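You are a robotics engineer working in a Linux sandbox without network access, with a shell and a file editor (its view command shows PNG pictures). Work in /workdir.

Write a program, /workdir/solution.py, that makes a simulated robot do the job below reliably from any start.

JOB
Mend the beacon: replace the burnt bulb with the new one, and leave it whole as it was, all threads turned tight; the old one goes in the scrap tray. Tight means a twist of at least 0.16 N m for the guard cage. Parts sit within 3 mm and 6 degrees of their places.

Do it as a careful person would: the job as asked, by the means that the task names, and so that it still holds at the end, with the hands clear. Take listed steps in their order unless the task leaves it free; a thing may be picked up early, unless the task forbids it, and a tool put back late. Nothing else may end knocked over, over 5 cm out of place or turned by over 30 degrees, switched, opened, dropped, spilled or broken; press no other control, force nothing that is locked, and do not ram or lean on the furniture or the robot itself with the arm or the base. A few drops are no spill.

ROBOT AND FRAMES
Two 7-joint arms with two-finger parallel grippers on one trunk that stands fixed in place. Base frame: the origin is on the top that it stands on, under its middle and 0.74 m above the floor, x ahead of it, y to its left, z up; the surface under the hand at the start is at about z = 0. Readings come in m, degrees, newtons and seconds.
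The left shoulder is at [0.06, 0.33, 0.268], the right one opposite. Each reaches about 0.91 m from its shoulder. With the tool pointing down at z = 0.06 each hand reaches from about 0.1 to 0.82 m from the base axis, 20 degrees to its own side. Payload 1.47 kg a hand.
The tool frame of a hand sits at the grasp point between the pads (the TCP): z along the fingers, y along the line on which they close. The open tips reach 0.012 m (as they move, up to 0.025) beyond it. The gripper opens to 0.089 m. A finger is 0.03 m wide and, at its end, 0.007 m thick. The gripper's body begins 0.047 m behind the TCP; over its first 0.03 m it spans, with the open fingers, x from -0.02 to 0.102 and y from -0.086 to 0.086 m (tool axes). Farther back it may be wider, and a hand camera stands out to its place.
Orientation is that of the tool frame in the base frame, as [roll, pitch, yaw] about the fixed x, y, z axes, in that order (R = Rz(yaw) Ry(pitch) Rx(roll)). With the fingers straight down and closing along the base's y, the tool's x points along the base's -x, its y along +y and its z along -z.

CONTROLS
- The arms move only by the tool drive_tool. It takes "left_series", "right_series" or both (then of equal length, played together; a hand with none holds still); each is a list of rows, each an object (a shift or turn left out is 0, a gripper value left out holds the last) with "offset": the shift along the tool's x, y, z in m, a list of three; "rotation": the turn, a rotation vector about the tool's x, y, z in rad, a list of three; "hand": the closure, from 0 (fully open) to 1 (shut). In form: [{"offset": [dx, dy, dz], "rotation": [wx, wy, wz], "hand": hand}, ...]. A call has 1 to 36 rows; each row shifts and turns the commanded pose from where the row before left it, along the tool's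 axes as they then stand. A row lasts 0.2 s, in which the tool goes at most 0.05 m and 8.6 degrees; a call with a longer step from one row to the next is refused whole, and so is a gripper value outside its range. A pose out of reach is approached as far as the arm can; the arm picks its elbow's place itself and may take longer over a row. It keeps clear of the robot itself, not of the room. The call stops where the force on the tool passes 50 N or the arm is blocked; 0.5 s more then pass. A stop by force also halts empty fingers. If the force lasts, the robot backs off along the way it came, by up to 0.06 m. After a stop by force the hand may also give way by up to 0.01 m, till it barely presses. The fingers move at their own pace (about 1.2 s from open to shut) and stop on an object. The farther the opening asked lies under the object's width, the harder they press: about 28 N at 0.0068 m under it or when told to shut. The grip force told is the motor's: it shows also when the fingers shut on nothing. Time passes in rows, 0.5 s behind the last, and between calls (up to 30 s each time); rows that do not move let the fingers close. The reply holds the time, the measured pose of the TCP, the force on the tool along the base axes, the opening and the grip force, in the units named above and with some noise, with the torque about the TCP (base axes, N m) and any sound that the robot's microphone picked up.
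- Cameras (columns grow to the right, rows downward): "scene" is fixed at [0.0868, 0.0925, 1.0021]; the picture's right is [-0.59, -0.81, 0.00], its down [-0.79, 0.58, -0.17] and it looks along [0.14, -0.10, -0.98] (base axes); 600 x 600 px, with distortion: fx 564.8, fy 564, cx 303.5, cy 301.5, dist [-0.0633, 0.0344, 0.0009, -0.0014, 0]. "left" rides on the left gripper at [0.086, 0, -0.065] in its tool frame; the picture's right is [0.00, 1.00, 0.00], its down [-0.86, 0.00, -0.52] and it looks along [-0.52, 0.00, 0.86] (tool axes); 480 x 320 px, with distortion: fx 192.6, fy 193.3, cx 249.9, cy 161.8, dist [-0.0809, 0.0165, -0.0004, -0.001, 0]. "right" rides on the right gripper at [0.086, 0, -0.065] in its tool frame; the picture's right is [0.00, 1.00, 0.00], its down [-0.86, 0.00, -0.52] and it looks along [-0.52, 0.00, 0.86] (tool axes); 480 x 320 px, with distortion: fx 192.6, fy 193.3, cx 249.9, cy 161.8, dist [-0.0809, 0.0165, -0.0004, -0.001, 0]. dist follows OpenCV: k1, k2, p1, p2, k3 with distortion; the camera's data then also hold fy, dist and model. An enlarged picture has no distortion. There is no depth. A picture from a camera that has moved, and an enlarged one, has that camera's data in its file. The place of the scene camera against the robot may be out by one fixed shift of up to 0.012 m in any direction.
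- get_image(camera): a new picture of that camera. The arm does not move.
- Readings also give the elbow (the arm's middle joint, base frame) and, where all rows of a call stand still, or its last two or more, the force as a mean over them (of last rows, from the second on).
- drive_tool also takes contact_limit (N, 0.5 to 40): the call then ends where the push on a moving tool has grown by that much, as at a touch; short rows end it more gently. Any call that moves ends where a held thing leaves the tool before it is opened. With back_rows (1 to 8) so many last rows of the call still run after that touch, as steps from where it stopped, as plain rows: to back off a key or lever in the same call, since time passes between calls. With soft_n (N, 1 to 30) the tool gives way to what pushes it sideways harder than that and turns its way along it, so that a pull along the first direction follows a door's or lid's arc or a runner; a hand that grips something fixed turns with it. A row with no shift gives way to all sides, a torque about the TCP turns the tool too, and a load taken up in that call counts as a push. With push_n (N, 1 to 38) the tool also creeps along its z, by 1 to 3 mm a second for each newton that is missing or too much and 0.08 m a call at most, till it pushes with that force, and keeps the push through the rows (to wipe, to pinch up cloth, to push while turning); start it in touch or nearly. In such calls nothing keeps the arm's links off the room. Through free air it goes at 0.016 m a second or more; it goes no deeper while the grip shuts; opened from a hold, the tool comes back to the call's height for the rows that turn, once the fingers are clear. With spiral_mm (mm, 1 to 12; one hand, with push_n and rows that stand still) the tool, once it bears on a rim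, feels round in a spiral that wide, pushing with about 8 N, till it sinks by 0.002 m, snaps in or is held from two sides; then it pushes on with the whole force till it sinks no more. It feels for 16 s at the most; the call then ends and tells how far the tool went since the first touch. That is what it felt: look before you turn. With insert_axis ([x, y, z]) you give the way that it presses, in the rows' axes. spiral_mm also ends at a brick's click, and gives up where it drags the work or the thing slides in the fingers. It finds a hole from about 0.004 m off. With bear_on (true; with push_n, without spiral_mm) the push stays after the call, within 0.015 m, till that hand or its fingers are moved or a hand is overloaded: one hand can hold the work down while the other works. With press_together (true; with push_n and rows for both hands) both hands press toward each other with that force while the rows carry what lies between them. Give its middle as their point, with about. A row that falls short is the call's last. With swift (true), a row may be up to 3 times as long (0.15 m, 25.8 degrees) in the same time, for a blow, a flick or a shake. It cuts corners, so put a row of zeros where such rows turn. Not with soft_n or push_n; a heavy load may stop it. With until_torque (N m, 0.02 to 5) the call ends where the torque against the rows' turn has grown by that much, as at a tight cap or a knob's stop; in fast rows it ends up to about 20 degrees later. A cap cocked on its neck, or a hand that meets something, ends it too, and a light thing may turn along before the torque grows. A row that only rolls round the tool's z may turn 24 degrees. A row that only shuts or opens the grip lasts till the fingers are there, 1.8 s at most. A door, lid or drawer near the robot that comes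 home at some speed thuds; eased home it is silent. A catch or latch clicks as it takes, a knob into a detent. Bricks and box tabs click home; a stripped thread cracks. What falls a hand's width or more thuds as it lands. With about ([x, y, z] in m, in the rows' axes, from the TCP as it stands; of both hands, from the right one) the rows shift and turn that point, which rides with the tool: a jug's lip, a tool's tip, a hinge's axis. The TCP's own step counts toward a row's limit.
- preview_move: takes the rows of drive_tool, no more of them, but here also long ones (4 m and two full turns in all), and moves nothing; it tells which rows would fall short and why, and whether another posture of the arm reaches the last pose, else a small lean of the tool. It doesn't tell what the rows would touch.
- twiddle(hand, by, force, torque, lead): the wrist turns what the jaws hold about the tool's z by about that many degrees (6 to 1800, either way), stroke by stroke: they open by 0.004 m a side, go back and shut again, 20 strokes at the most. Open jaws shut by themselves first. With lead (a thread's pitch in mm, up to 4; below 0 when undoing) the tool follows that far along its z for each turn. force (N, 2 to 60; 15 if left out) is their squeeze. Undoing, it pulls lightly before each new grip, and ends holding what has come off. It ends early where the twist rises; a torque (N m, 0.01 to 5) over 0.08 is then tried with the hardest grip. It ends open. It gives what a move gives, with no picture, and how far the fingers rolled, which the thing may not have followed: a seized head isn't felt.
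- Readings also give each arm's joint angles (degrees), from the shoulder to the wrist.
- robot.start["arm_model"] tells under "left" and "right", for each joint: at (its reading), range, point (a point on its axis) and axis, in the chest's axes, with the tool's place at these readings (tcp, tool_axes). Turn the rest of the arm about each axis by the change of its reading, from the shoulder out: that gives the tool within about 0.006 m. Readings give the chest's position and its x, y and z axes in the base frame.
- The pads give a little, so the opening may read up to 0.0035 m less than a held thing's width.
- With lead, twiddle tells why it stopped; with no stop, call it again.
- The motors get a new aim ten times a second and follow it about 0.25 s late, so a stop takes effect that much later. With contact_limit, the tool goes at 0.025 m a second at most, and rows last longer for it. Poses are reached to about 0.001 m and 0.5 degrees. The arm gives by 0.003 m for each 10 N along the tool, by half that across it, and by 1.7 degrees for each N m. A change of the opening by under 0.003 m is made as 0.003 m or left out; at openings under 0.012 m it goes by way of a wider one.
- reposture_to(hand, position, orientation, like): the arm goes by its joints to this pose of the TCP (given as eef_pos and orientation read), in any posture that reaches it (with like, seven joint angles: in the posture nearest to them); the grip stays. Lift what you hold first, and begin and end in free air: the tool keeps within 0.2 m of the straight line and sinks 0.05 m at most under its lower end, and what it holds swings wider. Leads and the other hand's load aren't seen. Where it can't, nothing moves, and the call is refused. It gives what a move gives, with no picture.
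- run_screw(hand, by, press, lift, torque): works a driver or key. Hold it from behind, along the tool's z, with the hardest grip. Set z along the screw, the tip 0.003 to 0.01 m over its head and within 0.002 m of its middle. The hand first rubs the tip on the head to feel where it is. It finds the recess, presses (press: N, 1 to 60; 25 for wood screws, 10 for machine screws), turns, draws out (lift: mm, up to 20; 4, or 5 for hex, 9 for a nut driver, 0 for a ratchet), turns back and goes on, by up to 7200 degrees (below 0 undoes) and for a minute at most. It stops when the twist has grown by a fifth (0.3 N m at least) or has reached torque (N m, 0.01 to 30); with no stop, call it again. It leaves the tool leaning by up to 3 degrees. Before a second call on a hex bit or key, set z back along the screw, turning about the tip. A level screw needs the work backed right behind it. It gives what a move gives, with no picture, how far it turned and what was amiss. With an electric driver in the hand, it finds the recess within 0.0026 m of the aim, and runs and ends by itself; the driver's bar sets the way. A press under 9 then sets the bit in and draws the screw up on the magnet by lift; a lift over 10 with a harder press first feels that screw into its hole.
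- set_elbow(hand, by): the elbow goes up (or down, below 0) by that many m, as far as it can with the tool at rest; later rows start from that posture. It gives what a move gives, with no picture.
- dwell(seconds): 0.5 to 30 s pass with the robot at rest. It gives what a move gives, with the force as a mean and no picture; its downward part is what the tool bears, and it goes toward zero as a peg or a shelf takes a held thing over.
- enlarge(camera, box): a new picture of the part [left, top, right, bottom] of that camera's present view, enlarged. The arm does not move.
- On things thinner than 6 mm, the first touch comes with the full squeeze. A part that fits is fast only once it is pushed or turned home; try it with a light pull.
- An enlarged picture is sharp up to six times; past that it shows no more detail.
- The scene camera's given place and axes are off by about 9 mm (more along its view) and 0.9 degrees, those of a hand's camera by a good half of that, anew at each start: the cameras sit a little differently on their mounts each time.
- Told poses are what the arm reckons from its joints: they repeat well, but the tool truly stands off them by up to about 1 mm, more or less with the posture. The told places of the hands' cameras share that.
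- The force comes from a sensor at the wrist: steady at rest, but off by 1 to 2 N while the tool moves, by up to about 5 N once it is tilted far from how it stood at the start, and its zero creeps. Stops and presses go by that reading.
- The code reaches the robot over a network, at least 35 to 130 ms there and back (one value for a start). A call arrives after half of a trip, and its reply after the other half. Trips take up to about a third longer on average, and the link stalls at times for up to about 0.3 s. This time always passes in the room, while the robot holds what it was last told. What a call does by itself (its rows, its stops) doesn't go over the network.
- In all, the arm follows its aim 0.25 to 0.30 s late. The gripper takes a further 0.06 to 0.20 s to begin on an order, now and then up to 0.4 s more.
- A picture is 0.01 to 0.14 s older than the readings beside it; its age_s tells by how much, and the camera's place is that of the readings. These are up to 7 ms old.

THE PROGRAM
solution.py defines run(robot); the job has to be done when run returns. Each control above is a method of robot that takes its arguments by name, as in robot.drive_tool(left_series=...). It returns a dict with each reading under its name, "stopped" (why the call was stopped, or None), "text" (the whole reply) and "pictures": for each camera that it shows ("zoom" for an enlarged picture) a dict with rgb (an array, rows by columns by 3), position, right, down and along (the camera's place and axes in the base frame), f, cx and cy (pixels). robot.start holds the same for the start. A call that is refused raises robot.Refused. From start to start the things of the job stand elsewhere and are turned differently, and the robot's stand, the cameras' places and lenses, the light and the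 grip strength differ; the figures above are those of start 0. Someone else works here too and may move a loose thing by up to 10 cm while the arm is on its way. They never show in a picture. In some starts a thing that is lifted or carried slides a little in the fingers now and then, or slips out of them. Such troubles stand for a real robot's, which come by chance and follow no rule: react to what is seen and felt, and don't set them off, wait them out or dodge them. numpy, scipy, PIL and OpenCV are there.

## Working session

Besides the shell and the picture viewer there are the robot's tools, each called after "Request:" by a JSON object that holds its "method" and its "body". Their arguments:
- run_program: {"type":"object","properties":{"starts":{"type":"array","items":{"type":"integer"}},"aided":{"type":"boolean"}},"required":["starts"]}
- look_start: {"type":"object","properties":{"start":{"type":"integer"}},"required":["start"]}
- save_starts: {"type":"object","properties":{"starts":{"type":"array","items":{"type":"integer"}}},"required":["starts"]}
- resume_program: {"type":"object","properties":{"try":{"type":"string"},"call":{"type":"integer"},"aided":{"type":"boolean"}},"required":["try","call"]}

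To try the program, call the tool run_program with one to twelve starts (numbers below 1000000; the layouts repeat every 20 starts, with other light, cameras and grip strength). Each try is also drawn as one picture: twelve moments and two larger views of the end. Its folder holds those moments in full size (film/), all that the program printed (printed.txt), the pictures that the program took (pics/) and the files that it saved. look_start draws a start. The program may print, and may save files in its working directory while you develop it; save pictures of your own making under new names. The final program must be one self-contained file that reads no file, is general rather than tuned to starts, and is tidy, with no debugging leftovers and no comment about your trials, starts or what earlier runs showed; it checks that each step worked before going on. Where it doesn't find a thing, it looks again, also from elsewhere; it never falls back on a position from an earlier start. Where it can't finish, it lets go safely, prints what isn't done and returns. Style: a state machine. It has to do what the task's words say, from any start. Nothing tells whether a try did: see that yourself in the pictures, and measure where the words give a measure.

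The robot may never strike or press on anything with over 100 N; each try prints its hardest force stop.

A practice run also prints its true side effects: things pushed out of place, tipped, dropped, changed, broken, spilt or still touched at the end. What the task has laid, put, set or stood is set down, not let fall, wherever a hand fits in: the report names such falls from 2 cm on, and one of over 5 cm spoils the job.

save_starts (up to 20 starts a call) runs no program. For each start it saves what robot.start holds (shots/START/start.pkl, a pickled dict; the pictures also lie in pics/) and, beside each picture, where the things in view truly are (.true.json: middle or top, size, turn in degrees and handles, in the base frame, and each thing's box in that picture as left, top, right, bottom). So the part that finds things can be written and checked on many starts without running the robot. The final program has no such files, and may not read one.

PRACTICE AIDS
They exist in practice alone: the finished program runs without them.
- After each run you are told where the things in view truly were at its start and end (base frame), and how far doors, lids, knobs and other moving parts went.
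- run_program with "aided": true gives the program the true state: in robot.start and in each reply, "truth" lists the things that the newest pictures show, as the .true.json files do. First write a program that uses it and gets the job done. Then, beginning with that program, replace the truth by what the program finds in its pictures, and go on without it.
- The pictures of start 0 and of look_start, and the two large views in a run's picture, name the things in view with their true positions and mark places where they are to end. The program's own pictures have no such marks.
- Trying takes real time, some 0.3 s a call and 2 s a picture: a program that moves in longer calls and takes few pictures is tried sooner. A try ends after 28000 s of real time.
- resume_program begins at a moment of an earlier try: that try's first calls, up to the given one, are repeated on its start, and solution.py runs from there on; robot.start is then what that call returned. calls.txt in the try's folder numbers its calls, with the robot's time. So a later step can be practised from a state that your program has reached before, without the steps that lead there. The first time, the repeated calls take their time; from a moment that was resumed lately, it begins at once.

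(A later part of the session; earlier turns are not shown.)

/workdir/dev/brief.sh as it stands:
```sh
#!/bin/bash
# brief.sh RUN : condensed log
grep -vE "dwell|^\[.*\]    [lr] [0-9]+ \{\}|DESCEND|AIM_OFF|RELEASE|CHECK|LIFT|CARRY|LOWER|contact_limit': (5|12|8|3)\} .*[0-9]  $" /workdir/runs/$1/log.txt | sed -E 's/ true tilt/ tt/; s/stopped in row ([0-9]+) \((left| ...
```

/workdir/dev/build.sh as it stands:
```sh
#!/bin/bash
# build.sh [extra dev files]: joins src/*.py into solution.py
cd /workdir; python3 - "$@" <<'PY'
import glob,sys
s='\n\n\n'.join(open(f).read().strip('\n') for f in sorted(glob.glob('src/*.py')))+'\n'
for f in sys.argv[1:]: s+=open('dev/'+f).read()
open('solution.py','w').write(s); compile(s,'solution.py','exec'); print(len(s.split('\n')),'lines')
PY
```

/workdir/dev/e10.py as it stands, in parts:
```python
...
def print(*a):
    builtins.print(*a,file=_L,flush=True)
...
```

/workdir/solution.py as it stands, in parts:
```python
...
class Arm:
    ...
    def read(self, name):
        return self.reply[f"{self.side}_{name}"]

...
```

```bash
cd /workdir && dev/brief.sh 048_start146 200 | awk -F'[][]' '{split($2,a," "); if (a[1]>=165 && a[1]<=560) print}' | grep -vE "confirm.* 0\.[0-4][0-9] |candidates" | sed -E 's/elbow.*\)//' | cut -c1-135 | head -150
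```

```text
[165  303.8] DROP new bulb (257.8 186.3 107.2) tilt 0.2 yaw 11 ERR (-1.2 -0.7 48.2) tt 0 yaw 70.0
[169  308.4] UPSET new bulb SOCKET left  the part has left the fingers
[169  308.4] RECOVER new bulb SOCKET left 
[171  312.1] SEARCH new bulb SOCKET left 
[186  329.6]   pinpoint #45 0.4s new bulb 0.64 (258.0 186.3 28.4) tilt 0.5 yaw 11 ERR (-1.0 -0.7 -0.6) tt 0 yaw 70.0
[186  329.6] APPROACH new bulb SOCKET left 
[189  332.0]   confirm #46 0.3s new bulb 0.74 (258.7 186.3 29.4) tilt 0.1 yaw 10 ERR (-0.3 -0.7 0.4) tt 0 yaw 70.0
[193  337.7]   between_jaws #47 0.1s new bulb 0.67 (258.4 186.8 29.0) tilt 0.7 yaw 11 ERR (-0.6 -0.2 -0.0) tt 0 yaw 70.0
[196  341.1]   in_hand #48 0.2s new bulb 0.65 hold (-1.0 -0.2 46.7) swing 0.3 | (258.8 186.0 58.9) tilt 0.2 yaw 11 ERR (-0.2 -0.0 -0.1)
[199  346.3]   in_hand #49 0.3s new bulb 0.64 hold (-1.1 -0.2 46.9) swing 0.3 | (289.7 0.1 138.7) tilt 0.5 yaw 30 ERR (-0.3 0.1 -0.3) t
[199  346.3]   sight_beacon #49 0.0s (289.5 -0.5 0.0) tilt 0.0 yaw -90
[202  356.1]    l 25 {'cl': 3} p=(291.5 -0.5 104.7) F=[-0.2, 0.2, 1.3] Tz=0.0 w=0.0216 j7=34.2 e=0.55 STOP18  
[205  359.7]   confirm #50 0.5s new bulb 0.75 (289.6 -0.7 87.1) tilt 0.1 yaw -91 ERR (-0.4 -0.7 0.1) tt 0 yaw 89.0
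[205  359.7] APPROACH holding collar SOCKET left 
[209  366.4]   confirm #51 0.1s holding collar 0.84 (340.7 360.2 12.9) tilt 0.5 yaw -99 ERR (-0.3 0.2 -0.1) tt 0 yaw -105.0
[213  371.7]   between_jaws #52 0.0s holding collar 0.85 (340.9 360.3 13.0) tilt 0.4 yaw -99 ERR (-0.1 0.3 0.0) tt 0 yaw -105.0
[216  375.3]   in_hand #53 0.1s holding collar 0.88 hold (-0.9 -0.3 36.6) swing 0.3 | (339.8 360.6 42.9) tilt 0.1 yaw -99 ERR (-0.2 -0.
[219  382.9] DROP holding collar (370.2 124.0 148.6) tilt 33.5 yaw -93 ERR (30.2 -237.0 105.6) tt 0 yaw -105.0
[223  387.4] UPSET holding collar SOCKET left  the part has left the fingers
[223  387.4] RECOVER holding collar SOCKET left 
[225  390.8] SEARCH holding collar SOCKET left 
[229  395.8]   confirm #55 0.1s holding collar 0.61 (390.7 43.9 13.2) tilt 1.8 yaw -0 ERR (-1.3 -0.1 0.2) tt 180 yaw 118.0
[230  395.8]   confirm #56 0.1s holding collar 0.72 (390.7 43.5 13.3) tilt 179.7 yaw -180 ERR (-1.3 -0.5 0.3) tt 180 yaw 118.0
[237  406.1]   pinpoint #58 0.3s holding collar 0.67 (391.0 43.7 13.1) tilt 179.4 yaw -180 ERR (-1.0 -0.3 0.1) tt 180 yaw 118.0
[237  406.1] APPROACH holding collar SOCKET left 
[237  406.1] MAKE_ROOM holding collar SOCKET left 
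[237  406.1] SHOVE holding collar SOCKET left 
[241  416.6]    l 15 {'cl': 4} p=(364.8 91.0 41.9) F=[0.0, -0.2, 1.1] Tz=-0.02 w=0.0 j7=-19.0 e=0.55  
[242  422.4]    l 26 {'cl': 6} p=(401.8 26.1 41.8) F=[0.0, 0.0, 0.8] Tz=-0.01 w=0.0 j7=-12.3 e=0.53  
[243  424.8] SEARCH holding collar SOCKET left 
[248  430.5]   confirm #60 0.1s holding collar 0.58 (418.6 -4.6 13.2) tilt 178.8 yaw -180
[254  438.8]   pinpoint #62 0.4s holding collar 0.68 (418.9 -4.7 12.9) tilt 179.4 yaw -180
[254  438.8] APPROACH holding collar SOCKET left 
[255  441.2] MAKE_ROOM holding collar SOCKET left 
[255  441.2] SHOVE holding collar SOCKET left 
[259  451.4]    l 15 {'cl': 4} p=(444.4 -29.5 40.8) F=[0.0, 0.0, 0.7] Tz=0.0 w=0.0 j7=-81.7 e=0.50  
[260  455.8]    l 19 {'cl': 6} p=(405.6 9.2 41.6) F=[0.0, 0.0, 0.5] Tz=-0.01 w=0.0 j7=-82.8 e=0.53  
[261  458.2] SEARCH holding collar SOCKET left 
[265  461.4]   confirm #64 0.2s holding collar 0.62 (381.1 32.3 13.0) tilt 179.9 yaw -180
[271  469.8]   pinpoint #66 0.5s holding collar 0.69 (381.4 32.3 13.2) tilt 179.7 yaw -180
[271  469.8] APPROACH holding collar SOCKET left 
[272  472.3] MAKE_ROOM holding collar SOCKET left 
[272  472.3] SHOVE holding collar SOCKET left 
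[276  483.0]    l 15 {'cl': 4} p=(357.9 57.2 42.5) F=[0.1, 0.0, 1.2] Tz=-0.01 w=0.0 j7=93.2 e=0.55  
[277  484.4]    l 19 {'cl': 6} p=(360.9 55.0 42.4) F=[0.0, 0.2, 1.2] Tz=-0.01 w=0.0 j7=93.5 e=0.55 STOP3 o 
[278  486.8] SEARCH holding collar SOCKET left 
[283  493.4]   confirm #69 0.1s holding collar 0.65 (381.7 32.0 13.6) tilt 178.8 yaw 180 ERR (-1.3 0.0 0.6) tt 180 yaw 100.0
[284  493.4]   confirm #70 0.1s holding collar 0.66 (381.7 32.0 13.6) tilt 178.9 yaw 180 ERR (-1.3 0.0 0.6) tt 180 yaw 100.0
[285  493.4]   confirm #71 0.1s holding collar 0.65 (381.7 32.0 13.6) tilt 178.9 yaw 180 ERR (-1.3 0.0 0.6) tt 180 yaw 100.0
[291  503.0]   pinpoint #73 6.0s holding collar 0.62 (382.0 31.8 13.1) tilt 179.8 yaw 180 ERR (-1.0 -0.2 0.1) tt 180 yaw 100.0
[291  503.0] APPROACH holding collar SOCKET left 
[292  511.0] MAKE_ROOM holding collar SOCKET left 
[292  511.0] SHOVE holding collar SOCKET left 
[296  520.5]    l 15 {'cl': 4} p=(357.2 56.6 42.1) F=[0.1, -0.3, 1.1] Tz=0.0 w=0.0 j7=91.6 e=0.55  
[297  522.2]    l 19 {'cl': 6} p=(364.9 48.4 42.6) F=[0.2, -0.2, 1.1] Tz=0.0 w=0.0 j7=92.3 e=0.55 STOP6 o 
[298  524.6] SEARCH holding collar SOCKET left 
[302  531.2]   confirm #75 0.1s holding collar 0.69 (386.7 27.5 13.2) tilt 179.7 yaw 180
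[308  539.5]   pinpoint #77 0.5s holding collar 0.68 (387.0 27.0 13.5) tilt 179.4 yaw 180
[308  539.5] APPROACH holding collar SOCKET left 
[309  541.8] MAKE_ROOM holding collar SOCKET left 
[309  541.8] SHOVE holding collar SOCKET left 
[313  551.8]    l 15 {'cl': 4} p=(363.5 52.8 42.0) F=[-0.2, 0.0, 1.0] Tz=-0.01 w=0.0 j7=91.1 e=0.55  
[314  553.6]    l 19 {'cl': 6} p=(372.9 43.2 43.1) F=[0.0, 0.2, 1.2] Tz=-0.01 w=0.0 j7=91.6 e=0.54 STOP6 o 
[315  556.0] SEARCH holding collar SOCKET left 
[319  563.4]   confirm #79 0.1s holding collar 0.65 (391.8 22.4 13.7) tilt 179.6 yaw -180
[325  571.7]   pinpoint #81 0.4s holding collar 0.66 (391.9 22.3 13.2) tilt 179.3 yaw -180
[325  571.7] APPROACH holding collar SOCKET left 
[326  574.1] MAKE_ROOM holding collar SOCKET left 
[326  574.1] SHOVE holding collar SOCKET left 
[330  583.7]    l 15 {'cl': 4} p=(384.1 56.6 42.8) F=[0.1, 0.1, 1.2] Tz=-0.01 w=0.0 j7=58.4 e=0.55  
[331  585.4]    l 19 {'cl': 6} p=(386.5 46.9 43.0) F=[-0.1, 0.2, 1.0] Tz=-0.01 w=0.0 j7=59.4 e=0.54 STOP5 o 
[332  587.8] SEARCH holding collar SOCKET left 
[337  594.5]   confirm #84 0.2s holding collar 0.71 (392.9 18.2 13.5) tilt 179.3 yaw 180 ERR (-1.1 -0.8 0.5) tt 180 yaw 98.0
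[338  594.5]   confirm #85 0.1s holding collar 0.72 (392.9 18.2 13.5) tilt 179.2 yaw 180 ERR (-1.1 -0.8 0.5) tt 180 yaw 98.0
[344  603.8]   pinpoint #87 0.5s holding collar 0.66 (393.2 18.4 13.0) tilt 179.4 yaw 180 ERR (-0.8 -0.6 -0.0) tt 180 yaw 98.0
[344  603.8] APPROACH holding collar SOCKET left 
[345  606.4] MAKE_ROOM holding collar SOCKET left 
[345  606.4] SHOVE holding collar SOCKET left 
[349  615.9]    l 15 {'cl': 4} p=(385.9 51.6 42.0) F=[0.2, -0.1, 1.5] Tz=-0.02 w=0.0 j7=59.3 e=0.54  
[350  619.1]    l 19 {'cl': 6} p=(394.6 19.8 42.7) F=[0.0, 0.1, 2.5] Tz=-0.02 w=0.0 j7=62.5 e=0.54 STOP13  
[351  621.6] SEARCH holding collar SOCKET left 
[355  628.1]   confirm #89 0.1s holding collar 0.60 (400.2 -8.8 13.1) tilt 179.8 yaw 180 ERR (-0.8 0.2 0.1) tt 180 yaw 90.0
[361  636.6]   pinpoint #91 0.4s holding collar 0.67 (400.5 -8.9 13.1) tilt 179.5 yaw 180 ERR (-0.5 0.1 0.1) tt 180 yaw 90.0
[361  636.6] APPROACH holding collar SOCKET left 
[362  639.0] MAKE_ROOM holding collar SOCKET left 
[362  639.0] SHOVE holding collar SOCKET left 
[366  647.4]    l 15 {'cl': 4} p=(383.9 -39.5 41.8) F=[0.5, 0.2, 1.1] Tz=0.0 w=0.0 j7=24.5 e=0.52  
[367  652.2]    l 19 {'cl': 6} p=(411.6 8.8 42.4) F=[-0.4, 0.1, 1.8] Tz=-0.01 w=0.0 j7=17.3 e=0.53 STOP19  
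[368  654.6] SEARCH holding collar SOCKET left 
[372  659.2]   confirm #93 0.1s holding collar 0.60 (425.4 31.9 13.2) tilt 179.1 yaw 180 ERR (-0.6 -0.1 0.2) tt 180 yaw 91.0
[378  667.4]   pinpoint #95 0.3s holding collar 0.70 (426.1 31.7 12.9) tilt 179.7 yaw 180 ERR (0.1 -0.3 -0.1) tt 180 yaw 91.0
[378  667.4] APPROACH holding collar SOCKET left 
[379  669.7] MAKE_ROOM holding collar SOCKET left 
[379  669.7] SHOVE holding collar SOCKET left 
[383  680.9]    l 15 {'cl': 4} p=(449.9 -6.6 40.4) F=[0.5, 0.1, 0.7] Tz=0.0 w=0.0 j7=-99.7 e=0.51  
[384  685.9]    l 22 {'cl': 6} p=(416.7 50.1 40.6) F=[0.4, 0.2, 0.7] Tz=-0.02 w=0.0 j7=-103.7 e=0.54  
[385  688.3] SEARCH holding collar SOCKET left 
[390  692.5]   confirm #97 0.1s holding collar 0.60 (398.5 79.2 13.0) tilt 179.6 yaw 180
[396  700.7]   pinpoint #99 0.3s holding collar 0.65 (398.4 79.3 13.3) tilt 179.5 yaw 180
[396  700.7] APPROACH holding collar SOCKET left 
[397  703.1] MAKE_ROOM holding collar SOCKET left 
[397  703.1] SHOVE holding collar SOCKET left 
[401  712.3]    l 16 {'cl': 4} p=(411.2 36.4 41.7) F=[0.6, 0.4, 1.1] Tz=-0.01 w=0.0 j7=-26.4 e=0.53  
[402  717.3]    l 22 {'cl': 6} p=(394.2 100.5 42.0) F=[0.8, 0.3, 0.7] Tz=-0.01 w=0.0 j7=-35.3 e=0.55  
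[404  720.8] SEARCH holding collar SOCKET left 
[408  724.1]   confirm #101 0.1s holding collar 0.58 (383.6 133.9 13.3) tilt 180.0 yaw 180 ERR (-0.4 -0.1 0.3) tt 180 yaw 90.0
[414  732.4]   pinpoint #103 0.2s holding collar 0.70 (384.0 133.9 12.8) tilt 179.6 yaw 180 ERR (0.0 -0.1 -0.2) tt 180 yaw 90.0
[414  732.4] APPROACH holding collar SOCKET left 
[415  734.6] MAKE_ROOM holding collar SOCKET left 
[417  734.6] APPROACH guard cage TABLE left 
[421  738.4] SEARCH guard cage TABLE left 
[426  743.0]   confirm #107 0.4s guard cage 0.63 (415.7 291.9 47.5) tilt 0.4 yaw 6 ERR (-1.3 -0.1 -0.5) tt 0 yaw -54.0
[427  743.0]   confirm #108 0.3s guard cage 0.61 (415.7 291.8 47.5) tilt 0.3 yaw 66 ERR (-1.3 -0.2 -0.5) tt 0 yaw -54.0
[428  743.0]   confirm #109 0.4s guard cage 0.63 (415.6 291.9 47.5) tilt 0.3 yaw 66 ERR (-1.4 -0.1 -0.5) tt 0 yaw -54.0
[434  753.7]   pinpoint #111 0.2s guard cage 0.67 (416.4 291.8 47.6) tilt 0.1 yaw 66 ERR (-0.6 -0.2 -0.4) tt 0 yaw -54.0
[434  753.7] APPROACH holding collar SOCKET left 
[436  755.1]    preview: left hand would fall short: row 13, 14, 15, 16, 17 (row 13: the arm would meet the robot's body; short by 0.01
[436  755.1] MAKE_ROOM holding collar SOCKET left 
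[436  755.1] SHOVE holding collar SOCKET left 
[442  767.2]    l 15 {'cl': 4} p=(330.3 119.2 41.2) F=[0.7, 0.3, 0.9] Tz=-0.01 w=0.0 j7=52.6 e=0.56  
[444  774.1]    l 26 {'cl': 6} p=(403.8 139.2 41.9) F=[0.7, 0.1, 1.0] Tz=-0.01 w=0.0 j7=48.2 e=0.55  
[445  776.5] SEARCH holding collar SOCKET left 
[449  782.3]   confirm #113 0.1s holding collar 0.60 (436.8 147.6 12.9) tilt 178.9 yaw 180
[455  791.4]   pinpoint #115 0.2s holding collar 0.67 (437.0 147.9 12.8) tilt 179.7 yaw 180
[455  791.4] APPROACH holding collar SOCKET left 
[459  798.1]   confirm #116 0.1s holding collar 0.72 (437.4 148.0 13.2) tilt 179.7 yaw 180
[459  798.1] MAKE_ROOM holding collar SOCKET left 
[459  798.1] SHOVE holding collar SOCKET left 
[464  815.8]    l 15 {'cl': 4} p=(384.7 134.2 41.3) F=[0.5, 0.1, 1.2] Tz=-0.01 w=0.0 j7=-172.2 e=0.37  
[465  819.8]    l 26 {'cl': 6} p=(429.3 146.8 41.4) F=[1.0, 0.0, 0.7] Tz=-0.01 w=0.0 j7=-175.4 e=0.29  ['left hand out of reach, approa
[467  823.4] SEARCH holding collar SOCKET left 
[472  828.4]   confirm #119 0.1s holding collar 0.67 (460.9 154.0 13.5) tilt 179.4 yaw 180 ERR (-0.1 -0.0 0.5) tt 180 yaw 92.0
[473  828.4]   confirm #120 0.1s holding collar 0.68 (460.8 153.9 13.5) tilt 179.3 yaw 180 ERR (-0.2 -0.1 0.5) tt 180 yaw 92.0
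[479  839.9]   pinpoint #122 0.2s holding collar 0.67 (461.0 154.0 13.3) tilt 179.5 yaw 180 ERR (-0.0 0.0 0.3) tt 180 yaw 92.0
[479  839.9] APPROACH holding collar SOCKET left 
[483  846.3]   confirm #123 0.1s holding collar 0.74 (461.0 154.4 13.6) tilt 179.4 yaw 180 ERR (-0.0 0.4 0.6) tt 180 yaw 92.0
[483  846.3] MAKE_ROOM holding collar SOCKET left 
[483  846.3] SHOVE holding collar SOCKET left 
[484  848.4] CHANGE_ARM holding collar SOCKET left 
[487  858.4]    l 0 {'hand': 'left', 'position': [0.42, 0.58, 0.36], 'orientation': [-180.0, 0.0, -111.93415800023949], 'like': [57.0, 
[491  865.3] CALIBRATE holding collar SOCKET right 
[503  882.1]   calibrate #128 1.2s 4 views 0.84 mount (-3.6 0.9 -6.5) [0.29 0.46 0.09] beacon (290.0 -0.6 0.0) tilt 0.0 yaw -90
[503  882.1] APPROACH holding collar SOCKET right 
[508  891.9]   confirm #129 0.2s holding collar 0.78 (460.3 153.9 13.6) tilt 179.2 yaw 180 ERR (-0.7 -0.1 0.6) tt 180 yaw 92.0
[512  897.5]   between_jaws #130 0.1s holding collar 0.87 (460.6 153.7 13.3) tilt 179.5 yaw 180 ERR (-0.4 -0.3 0.3) tt 180 yaw 92.0
[515  901.1]   in_hand #131 0.2s holding collar 0.97 hold (3.4 -0.1 14.4) swing 120.0 | (460.7 153.7 44.0) tilt 179.2 yaw -180 ERR (-1.
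[518  910.7]   in_hand #132 0.1s holding collar 0.71 hold (3.2 -0.1 14.7) swing 120.1 | (300.3 180.6 130.7) tilt 90.0 yaw -108 ERR (-0.
[524  927.7]    r 24 {'cl': 3} p=(285.1 188.9 34.4) F=[-0.5, 0.3, 1.0] Tz=0.04 w=0.0408 j7=-45.1 e=0.45 STOP19 the force on the t 
[527  931.5]   confirm #133 0.2s holding collar 0.93 (300.9 181.1 20.5) tilt 89.5 yaw 163 ERR (-1.1 0.1 -0.5) tt 90 yaw -119.0
[527  931.5] APPROACH holding collar SOCKET right 
```

```bash
cd /workdir && dev/build.sh && awk 'length>120{print FILENAME": "FNR}' solution.py; grep -n -i -E "truth|debug|open\(|pickle|imwrite|trial|harness" solution.py; python3 - <<'E'
import ast,re,collections
s=open('solution.py').read(); t=ast.parse(s)
names=collections.Counter(re.findall(r'[A-Za-z_]\w*',s))
for n in ast.walk(t):
    if isinstance(n,(ast.FunctionDef,ast.ClassDef)) and names[n.name]<2 and not n.name.startswith('__'): print('unused',n.name)
    if isinstance(n,ast.FunctionDef):
        st={x.id for x in ast.walk(n) if isinstance(x,ast.Name) and isinstance(x.ctx,ast.Store)}|{a.arg for a in n.args.args}
        ld={x.id for x in ast.walk(n) if isinstance(x,ast.Name) and isinstance(x.ctx,ast.Load)}
        u=st-ld-{'_','self'}
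        if u: print(n.name,u)
for n in t.body:
    if isinstance(n,ast.Assign):
        for x in ast.walk(n.targets[0]):
            if isinstance(x,ast.Name) and names[x.id]<2: print('unused',x.id)
E
diff /tmp/solution_044.py solution.py; cp solution.py /tmp/solution_final.py
```

```text
1750 lines
114c114
<         self.caps, self.solids = [], []
---
>         self.caps, self.solids, self.sheets = [], [], []
150a151,154
>     def sheet(self, corner, along, up):
>         """A flat rectangle, which hides what is behind it."""
>         self.sheets.append(np.array([corner, along, up]) * MM)
> 
168,175c172,185
<         """Which of the points the solids hide from the eye."""
<         steps = np.r_[1 * MM, 2 * MM, np.arange(3 * MM, depth, 3 * MM)]
<         rays = points[:, None] + steps[:, None] * unit(eye - points)[:, None]
<         radius, z = np.hypot(rays[..., 0], rays[..., 1]), rays[..., 2]
<         hidden = np.zeros(len(points), bool)
<         for profile, bore in self.solids:
<             outer = np.interp(z, profile[:, 1], profile[:, 0], left=0, right=0)
<             hidden |= ((radius < outer - 0.3 * MM) & (radius > bore + 0.3 * MM)).any(axis=1)
---
>         """Which of the points the solids and sheets hide from the eye."""
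>         hidden, sight = np.zeros(len(points), bool), eye - points
>         for corner, *sides in self.sheets:
>             normal = np.cross(*sides)
>             cut = ((corner - points) @ normal / (sight @ normal))[:, None]
>             spot = (points + cut * sight - corner) @ np.linalg.pinv(sides)
>             hidden |= (np.abs(np.c_[cut, spot] - 0.5) < 0.495).all(axis=1)
>         if self.solids:
>             steps = np.r_[1 * MM, 2 * MM, np.arange(3 * MM, depth, 3 * MM)]
>             rays = points[:, None] + steps[:, None] * unit(sight)[:, None]
>             radius, z = np.hypot(rays[..., 0], rays[..., 1]), rays[..., 2]
>             for profile, bore in self.solids:
>                 outer = np.interp(z, profile[:, 1], profile[:, 0], left=0, right=0)
>                 hidden |= ((radius < outer - 0.3 * MM) & (radius > bore + 0.3 * MM)).any(axis=1)
290a301
>     shape.sheet(foot - width, 2 * width, head - foot)
640c651
<     def others(self, thing, point):
---
>     def others(self, thing, point, sheets=True):
643c654
<                 if t.shape.solids and apart(t.pose[:3, 3], point) < 0.16]
---
>                 if (sheets and t.shape.sheets) or (t.shape.solids and apart(t.pose[:3, 3], point) < 0.16)]
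716c727,728
<                 found = scan([view], part, [shifted(p, tile) for p in poses], shifts, 0.004, self.others(part, tile))
---
>                 others = self.others(part, tile, sheets=False)
>                 found = scan([view], part, [shifted(p, tile) for p in poses], shifts, 0.004, others)
1089c1101
<         spins, swings = bearing(where[2]) + np.array([0, 180]), range(-90, 91, 15)
---
>         spins, swings = bearing(where[2]) + np.array([0, 180]), span(90 if part.sides else 135, 15)
1404a1417,1419
>         for part in wanted:
>             if apart(part.middle(), bench.tray.pose[:3, 3]) < 0.08:     # it has fallen into the tray
>                 return part, Goal.TABLE
1441,1443c1456,1458
<         for looks in range(5):
<             grasp = self.pilot.choose(grasps(part, part.pose, self.goal is not Goal.TRAY), part)
<             if grasp is None:
---
>         to_stand = self.goal is not Goal.TRAY
>         for _ in range(5):
>             if not self.pilot.go(grasps(part, part.pose, to_stand), part):
1445,1449d1459
<             if looks and within(arm.aim, grasp.hover, 0.008, 12):
<                 arm.move(grasp.hover)
<                 self.place = grasp.pose
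<                 return self.descend
<             arm.follow(self.pilot.route(grasp.hover))
1453a1464,1469
>             below = [grasp for grasp in grasps(part, part.pose, to_stand) if within(arm.aim, grasp.hover, 0.008, 12)]
>             grasp = self.pilot.choose(below, part)
>             if grasp:
>                 arm.move(grasp.hover)
>                 self.place = grasp.pose
>                 return self.descend
```

Request:
{"method": "run_program", "body": {"starts": [312,313,314,315,316,317,318,319,320,321,322,323], "aided": false}}

```text
start 312: the program ran to its end; ended at 552 s after 283 calls; force stops 0; side effects: none; picture: runs/051_start312/film.png
truly, at the start (base frame, m): bulb middle [0.19, 0.141, 0.029], turned 59.0 degrees; beacon dome middle [0.34, 0.15, 0.095], turned -90.0 degrees; guard cage middle [0.34, 0.15, 0.106], turned -90.0 degrees; scrap tray top [0.35, -0.08, 0.004], turned -90.0 degrees; leaflet middle [0.538, 0.286, 0.133], turned -92.0 degrees; scrap tray middle [0.35, -0.08, 0.015], turned -90.0 degrees
truly, at the end (base frame, m): bulb middle [0.34, 0.15, 0.087], turned 30.0 degrees; beacon dome middle [0.339, 0.15, 0.095], turned -88.0 degrees; guard cage middle [0.34, 0.15, 0.106], turned -25.0 degrees; burnt bulb middle [0.35, -0.081, 0.033], turned -90.0 degrees; scrap tray top [0.35, -0.08, 0.004], turned -90.0 degrees; leaflet middle [0.538, 0.286, 0.133], turned -92.0 degrees
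The beacon is mended; the cage was turned to 0.30 N m.

start 313: the program ran to its end; ended at 584 s after 308 calls; force stops 0; side effects: none; picture: runs/051_start313/film.png
truly, at the start (base frame, m): bulb middle [0.208, 0.239, 0.029], turned 135.0 degrees; beacon dome middle [0.34, 0.05, 0.095], turned -90.0 degrees; guard cage middle [0.34, 0.05, 0.106], turned -90.0 degrees; scrap tray top [0.35, -0.18, 0.004], turned -90.0 degrees; scrap tray middle [0.35, -0.18, 0.015], turned -90.0 degrees; leaflet middle [0.648, 0.019, 0.133], turned -105.0 degrees
truly, at the end (base frame, m): bulb middle [0.34, 0.05, 0.087], turned 150.0 degrees; beacon dome middle [0.34, 0.049, 0.095], turned -171.0 degrees; guard cage middle [0.34, 0.05, 0.106], turned -30.0 degrees; burnt bulb middle [0.349, -0.18, 0.033], turned -90.0 degrees; scrap tray top [0.35, -0.18, 0.004], turned -90.0 degrees; box of beacon domes middle [0.73, 0.65, 0.05], turned -87.0 degrees
The beacon is mended; the cage was turned to 0.35 N m.

start 314: the program ran to its end; ended at 444 s after 236 calls; force stops 0; side effects: none; picture: runs/051_start314/film.png
truly, at the start (base frame, m): bulb middle [0.171, 0.014, 0.029], turned -13.0 degrees; beacon dome middle [0.29, 0.1, 0.095], turned -90.0 degrees; guard cage middle [0.29, 0.1, 0.106], turned -90.0 degrees; scrap tray top [0.3, -0.13, 0.004], turned -90.0 degrees; leaflet middle [0.537, 0.235, 0.133], turned -110.0 degrees; scrap tray middle [0.3, -0.13, 0.015], turned -90.0 degrees
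truly, at the end (base frame, m): bulb middle [0.29, 0.1, 0.087], turned -30.0 degrees; holding collar middle [0.406, -0.018, 0.013], turned -106.0 degrees; beacon dome middle [0.321, 0.441, 0.037], turned -79.0 degrees; guard cage middle [0.34, 0.3, 0.048], turned -64.0 degrees; burnt bulb middle [0.3, -0.131, 0.033], turned -90.0 degrees; scrap tray top [0.3, -0.13, 0.004], turned -90.0 degrees; box of beacon domes middle [0.68, 0.7, 0.05], turned -87.0 degrees; box of spare seals middle [0.695, -0.535, 0.03], turned -86.0 degrees
Stopped, as neither hand can reach the holding collar. Not done: fit the holding collar, fit the dome, fit the guard cage, tighten the cage.

start 315: the program ran to its end; ended at 536 s after 279 calls; force stops 0; side effects: none; picture: runs/051_start315/film.png
truly, at the start (base frame, m): bulb middle [0.418, 0.215, 0.029], turned -29.0 degrees; beacon dome middle [0.34, 0.0, 0.095], turned -90.0 degrees; guard cage middle [0.34, 0.0, 0.106], turned -90.0 degrees; scrap tray top [0.35, -0.23, 0.004], turned -90.0 degrees; scrap tray middle [0.35, -0.23, 0.015], turned -90.0 degrees; leaflet middle [0.657, -0.131, 0.133], turned -79.0 degrees
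truly, at the end (base frame, m): bulb middle [0.34, 0.0, 0.087], turned -30.0 degrees; beacon dome middle [0.34, 0.0, 0.095], turned -89.0 degrees; guard cage middle [0.34, 0.0, 0.106], turned -89.0 degrees; burnt bulb middle [0.35, -0.23, 0.033], turned -90.0 degrees; scrap tray top [0.35, -0.23, 0.004], turned -90.0 degrees; box of beacon domes middle [0.73, 0.6, 0.05], turned -87.0 degrees
The beacon is mended; the cage was turned to 0.29 N m.

start 316: the program ran to its end; ended at 493 s after 265 calls; force stops 0; side effects: none; picture: runs/051_start316/film.png
truly, at the start (base frame, m): bulb middle [0.173, 0.122, 0.029], turned 135.0 degrees; beacon dome middle [0.29, 0.1, 0.095], turned -90.0 degrees; guard cage middle [0.29, 0.1, 0.106], turned -90.0 degrees; scrap tray top [0.3, -0.13, 0.004], turned -90.0 degrees; scrap tray middle [0.3, -0.13, 0.015], turned -90.0 degrees; leaflet middle [0.604, 0.163, 0.133], turned -82.0 degrees
truly, at the end (base frame, m): bulb middle [0.29, 0.1, 0.087], turned 150.0 degrees; beacon dome middle [0.291, 0.1, 0.095], turned -90.0 degrees; guard cage middle [0.29, 0.1, 0.106], turned -25.0 degrees; burnt bulb middle [0.299, -0.131, 0.033], turned -90.0 degrees; scrap tray top [0.3, -0.13, 0.004], turned -90.0 degrees; box of beacon domes middle [0.68, 0.7, 0.05], turned -87.0 degrees; box of spare seals middle [0.695, -0.535, 0.03], turned -86.0 degrees
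The beacon is mended; the cage was turned to 0.30 N m.

start 317: the program ran to its end; ended at 531 s after 282 calls; force stops 0; side effects: none; picture: runs/051_start317/film.png
truly, at the start (base frame, m): bulb middle [0.284, 0.219, 0.029], turned -114.0 degrees; beacon dome middle [0.29, 0.05, 0.095], turned -90.0 degrees; guard cage middle [0.29, 0.05, 0.106], turned -90.0 degrees; scrap tray top [0.3, -0.18, 0.004], turned -90.0 degrees; leaflet middle [0.621, -0.045, 0.133], turned -86.0 degrees; scrap tray middle [0.3, -0.18, 0.015], turned -90.0 degrees
truly, at the end (base frame, m): bulb middle [0.29, 0.05, 0.087], turned -88.0 degrees; beacon dome middle [0.29, 0.05, 0.095], turned -88.0 degrees; guard cage middle [0.29, 0.05, 0.106], turned -25.0 degrees; burnt bulb middle [0.3, -0.181, 0.033], turned -120.0 degrees; scrap tray top [0.3, -0.18, 0.004], turned -90.0 degrees; box of beacon domes middle [0.68, 0.65, 0.05], turned -87.0 degrees; box of spare seals middle [0.695, -0.585, 0.03], turned -86.0 degrees
The beacon is mended; the cage was turned to 0.29 N m.

start 318: the program ran to its end; ended at 528 s after 286 calls; force stops 0; side effects: none; picture: runs/051_start318/film.png
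truly, at the start (base frame, m): bulb middle [0.368, 0.265, 0.029], turned 105.0 degrees; beacon dome middle [0.34, 0.1, 0.095], turned -90.0 degrees; guard cage middle [0.34, 0.1, 0.106], turned -90.0 degrees; scrap tray top [0.35, -0.13, 0.004], turned -90.0 degrees; leaflet middle [0.562, 0.216, 0.133], turned -85.0 degrees; scrap tray middle [0.35, -0.13, 0.015], turned -90.0 degrees
truly, at the end (base frame, m): bulb middle [0.341, 0.1, 0.087], turned 89.0 degrees; beacon dome middle [0.341, 0.1, 0.095], turned -89.0 degrees; guard cage middle [0.34, 0.1, 0.106], turned -87.0 degrees; burnt bulb middle [0.349, -0.131, 0.033], turned -90.0 degrees; scrap tray top [0.35, -0.13, 0.004], turned -90.0 degrees
The beacon is mended; the cage was turned to 0.29 N m.

start 319: the program ran to its end; ended at 583 s after 296 calls; force stops 0; side effects: none; picture: runs/051_start319/film.png
truly, at the start (base frame, m): bulb middle [0.192, 0.037, 0.029], turned 63.0 degrees; beacon dome middle [0.34, 0.1, 0.095], turned -90.0 degrees; guard cage middle [0.34, 0.1, 0.106], turned -90.0 degrees; scrap tray top [0.35, -0.13, 0.004], turned -90.0 degrees; scrap tray middle [0.35, -0.13, 0.015], turned -90.0 degrees; leaflet middle [0.653, 0.049, 0.133], turned -77.0 degrees
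truly, at the end (base frame, m): bulb middle [0.34, 0.1, 0.087], turned 90.0 degrees; beacon dome middle [0.341, 0.1, 0.095], turned -90.0 degrees; guard cage middle [0.34, 0.1, 0.106], turned -85.0 degrees; burnt bulb middle [0.35, -0.13, 0.033], turned -90.0 degrees; scrap tray top [0.35, -0.13, 0.004], turned -90.0 degrees
The beacon is mended; the cage was turned to 0.29 N m.

start 320: the program ran to its end; ended at 545 s after 309 calls; force stops 0; side effects: none; picture: runs/051_start320/film.png
truly, at the start (base frame, m): bulb middle [0.176, 0.198, 0.029], turned 89.0 degrees; beacon dome middle [0.29, 0.05, 0.095], turned -90.0 degrees; guard cage middle [0.29, 0.05, 0.106], turned -90.0 degrees; scrap tray top [0.3, -0.18, 0.004], turned -90.0 degrees; scrap tray middle [0.3, -0.18, 0.015], turned -90.0 degrees; leaflet middle [0.61, 0.072, 0.133], turned -78.0 degrees
truly, at the end (base frame, m): bulb middle [0.29, 0.051, 0.087], turned 90.0 degrees; beacon dome middle [0.29, 0.049, 0.095], turned -90.0 degrees; guard cage middle [0.29, 0.05, 0.106], turned -31.0 degrees; burnt bulb middle [0.299, -0.18, 0.033], turned -90.0 degrees; scrap tray top [0.3, -0.18, 0.004], turned -90.0 degrees; box of beacon domes middle [0.68, 0.65, 0.05], turned -87.0 degrees; box of spare seals middle [0.695, -0.585, 0.03], turned -86.0 degrees
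The beacon is mended; the cage was turned to 0.37 N m.

start 321: the program ran to its end; ended at 537 s after 287 calls; force stops 0; side effects: none; picture: runs/051_start321/film.png
truly, at the start (base frame, m): bulb middle [0.281, 0.296, 0.029], turned -77.0 degrees; beacon dome middle [0.29, 0.05, 0.095], turned -90.0 degrees; guard cage middle [0.29, 0.05, 0.106], turned -90.0 degrees; scrap tray top [0.3, -0.18, 0.004], turned -90.0 degrees; leaflet middle [0.56, -0.029, 0.133], turned -79.0 degrees; scrap tray middle [0.3, -0.18, 0.015], turned -90.0 degrees
truly, at the end (base frame, m): bulb middle [0.29, 0.05, 0.087], turned -150.0 degrees; beacon dome middle [0.29, 0.05, 0.095], turned -90.0 degrees; guard cage middle [0.29, 0.05, 0.106], turned -28.0 degrees; burnt bulb middle [0.3, -0.18, 0.033], turned -90.0 degrees; scrap tray top [0.3, -0.18, 0.004], turned -90.0 degrees; box of beacon domes middle [0.68, 0.65, 0.05], turned -87.0 degrees; box of spare seals middle [0.695, -0.585, 0.03], turned -86.0 degrees
The beacon is mended; the cage was turned to 0.30 N m.

start 322: the program ran to its end; ended at 424 s after 236 calls; force stops 0; side effects: none; picture: runs/051_start322/film.png
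truly, at the start (base frame, m): bulb middle [0.175, 0.163, 0.029], turned 152.0 degrees; beacon dome middle [0.29, 0.1, 0.095], turned -90.0 degrees; guard cage middle [0.29, 0.1, 0.106], turned -90.0 degrees; scrap tray top [0.3, -0.13, 0.004], turned -90.0 degrees; leaflet middle [0.521, 0.143, 0.133], turned -100.0 degrees; scrap tray middle [0.3, -0.13, 0.015], turned -90.0 degrees
truly, at the end (base frame, m): bulb middle [0.175, 0.163, 0.029], turned 152.0 degrees; holding collar middle [0.32, 0.44, 0.013], turned -90.0 degrees; beacon dome middle [0.18, -0.041, 0.037], turned -160.0 degrees; guard cage middle [0.34, 0.299, 0.048], turned -43.0 degrees; burnt bulb middle [0.298, -0.13, 0.033], turned -90.0 degrees; scrap tray top [0.3, -0.13, 0.004], turned -90.0 degrees; box of beacon domes middle [0.68, 0.7, 0.05], turned -87.0 degrees; box of spare seals middle [0.695, -0.535, 0.03], turned -86.0 degrees
Stopped, as neither hand can reach the new bulb. Not done: fit the new bulb, fit the holding collar, fit the dome, fit the guard cage, tighten the cage.

start 323: the program ran to its end; ended at 541 s after 294 calls; force stops 0; side effects: none; picture: runs/051_start323/film.png
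truly, at the start (base frame, m): bulb middle [0.405, -0.032, 0.029], turned 116.0 degrees; beacon dome middle [0.29, -0.05, 0.095], turned -90.0 degrees; guard cage middle [0.29, -0.05, 0.106], turned -90.0 degrees; scrap tray top [0.3, -0.28, 0.004], turned -90.0 degrees; scrap tray middle [0.3, -0.28, 0.015], turned -90.0 degrees; leaflet middle [0.623, -0.122, 0.133], turned -85.0 degrees
truly, at the end (base frame, m): bulb middle [0.29, -0.051, 0.087], turned 90.0 degrees; beacon dome middle [0.291, -0.05, 0.095], turned -90.0 degrees; guard cage middle [0.29, -0.05, 0.106], turned -26.0 degrees; burnt bulb middle [0.299, -0.281, 0.033], turned -90.0 degrees; scrap tray top [0.3, -0.28, 0.004], turned -90.0 degrees; box of beacon domes middle [0.68, 0.55, 0.05], turned -87.0 degrees; box of spare seals middle [0.695, -0.685, 0.03], turned -86.0 degrees
The beacon is mended; the cage was turned to 0.30 N m.
```

```bash
cd /workdir; ls; ls runs | tail -30; ls runs/051_start314 runs/051_start322 | head -50; cat runs/051_start314/printed.txt; tail -60 runs/051_start314/calls.txt
```

```text
dev
log.txt
my
pics
runs
shots
solution.py
src
start0
046_start139
046_start140
046_start141
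047_start136
048_start142
048_start143
048_start144
048_start145
048_start146
048_start147
048_start148
048_start149
048_start150
048_start151
048_start152
048_start153
049_start148
050_start148
051_start312
051_start313
051_start314
051_start315
051_start316
051_start317
051_start318
051_start319
051_start320
051_start321
051_start322
051_start323
runs/051_start314:
calls.txt
film
film.png
pics
printed.txt
solution.py

runs/051_start322:
calls.txt
film
film.png
pics
printed.txt
solution.py
Stopped, as neither hand can reach the holding collar. Not done: fit the holding collar, fit the dome, fit the guard cage, tighten the cage.
177 331.4 s enlarge
178 331.7 s preview_move
179 335.5 s drive_tool
180 335.6 s enlarge
181 335.9 s preview_move
182 339.9 s drive_tool
183 340.0 s enlarge
184 340.3 s preview_move
185 344.3 s drive_tool
186 344.4 s enlarge
187 346.8 s drive_tool
188 348.4 s drive_tool
189 349.4 s preview_move
190 356.6 s drive_tool
191 357.7 s dwell
192 362.0 s reposture_to
193 363.8 s drive_tool
194 365.6 s drive_tool
195 366.5 s preview_move
196 369.2 s drive_tool
197 370.8 s reposture_to
198 372.6 s drive_tool
199 374.4 s drive_tool
200 376.0 s preview_move
201 378.8 s drive_tool
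202 380.5 s reposture_to
203 382.4 s drive_tool
204 384.0 s drive_tool
205 385.7 s preview_move
206 388.3 s drive_tool
207 389.9 s reposture_to
208 391.7 s drive_tool
209 393.6 s drive_tool
210 394.5 s preview_move
211 397.3 s drive_tool
212 399.0 s reposture_to
213 400.8 s drive_tool
214 402.5 s drive_tool
215 403.9 s preview_move
216 406.6 s drive_tool
217 408.2 s reposture_to
218 410.4 s drive_tool
219 412.0 s drive_tool
220 413.2 s preview_move
221 416.0 s drive_tool
222 417.7 s reposture_to
223 419.6 s drive_tool
224 421.2 s drive_tool
225 422.2 s preview_move
226 424.8 s drive_tool
227 426.4 s reposture_to
228 428.2 s drive_tool
229 430.1 s drive_tool
230 431.5 s preview_move
231 434.4 s drive_tool
232 436.1 s reposture_to
233 437.9 s drive_tool
234 439.8 s drive_tool
235 440.9 s preview_move
236 443.6 s drive_tool
```

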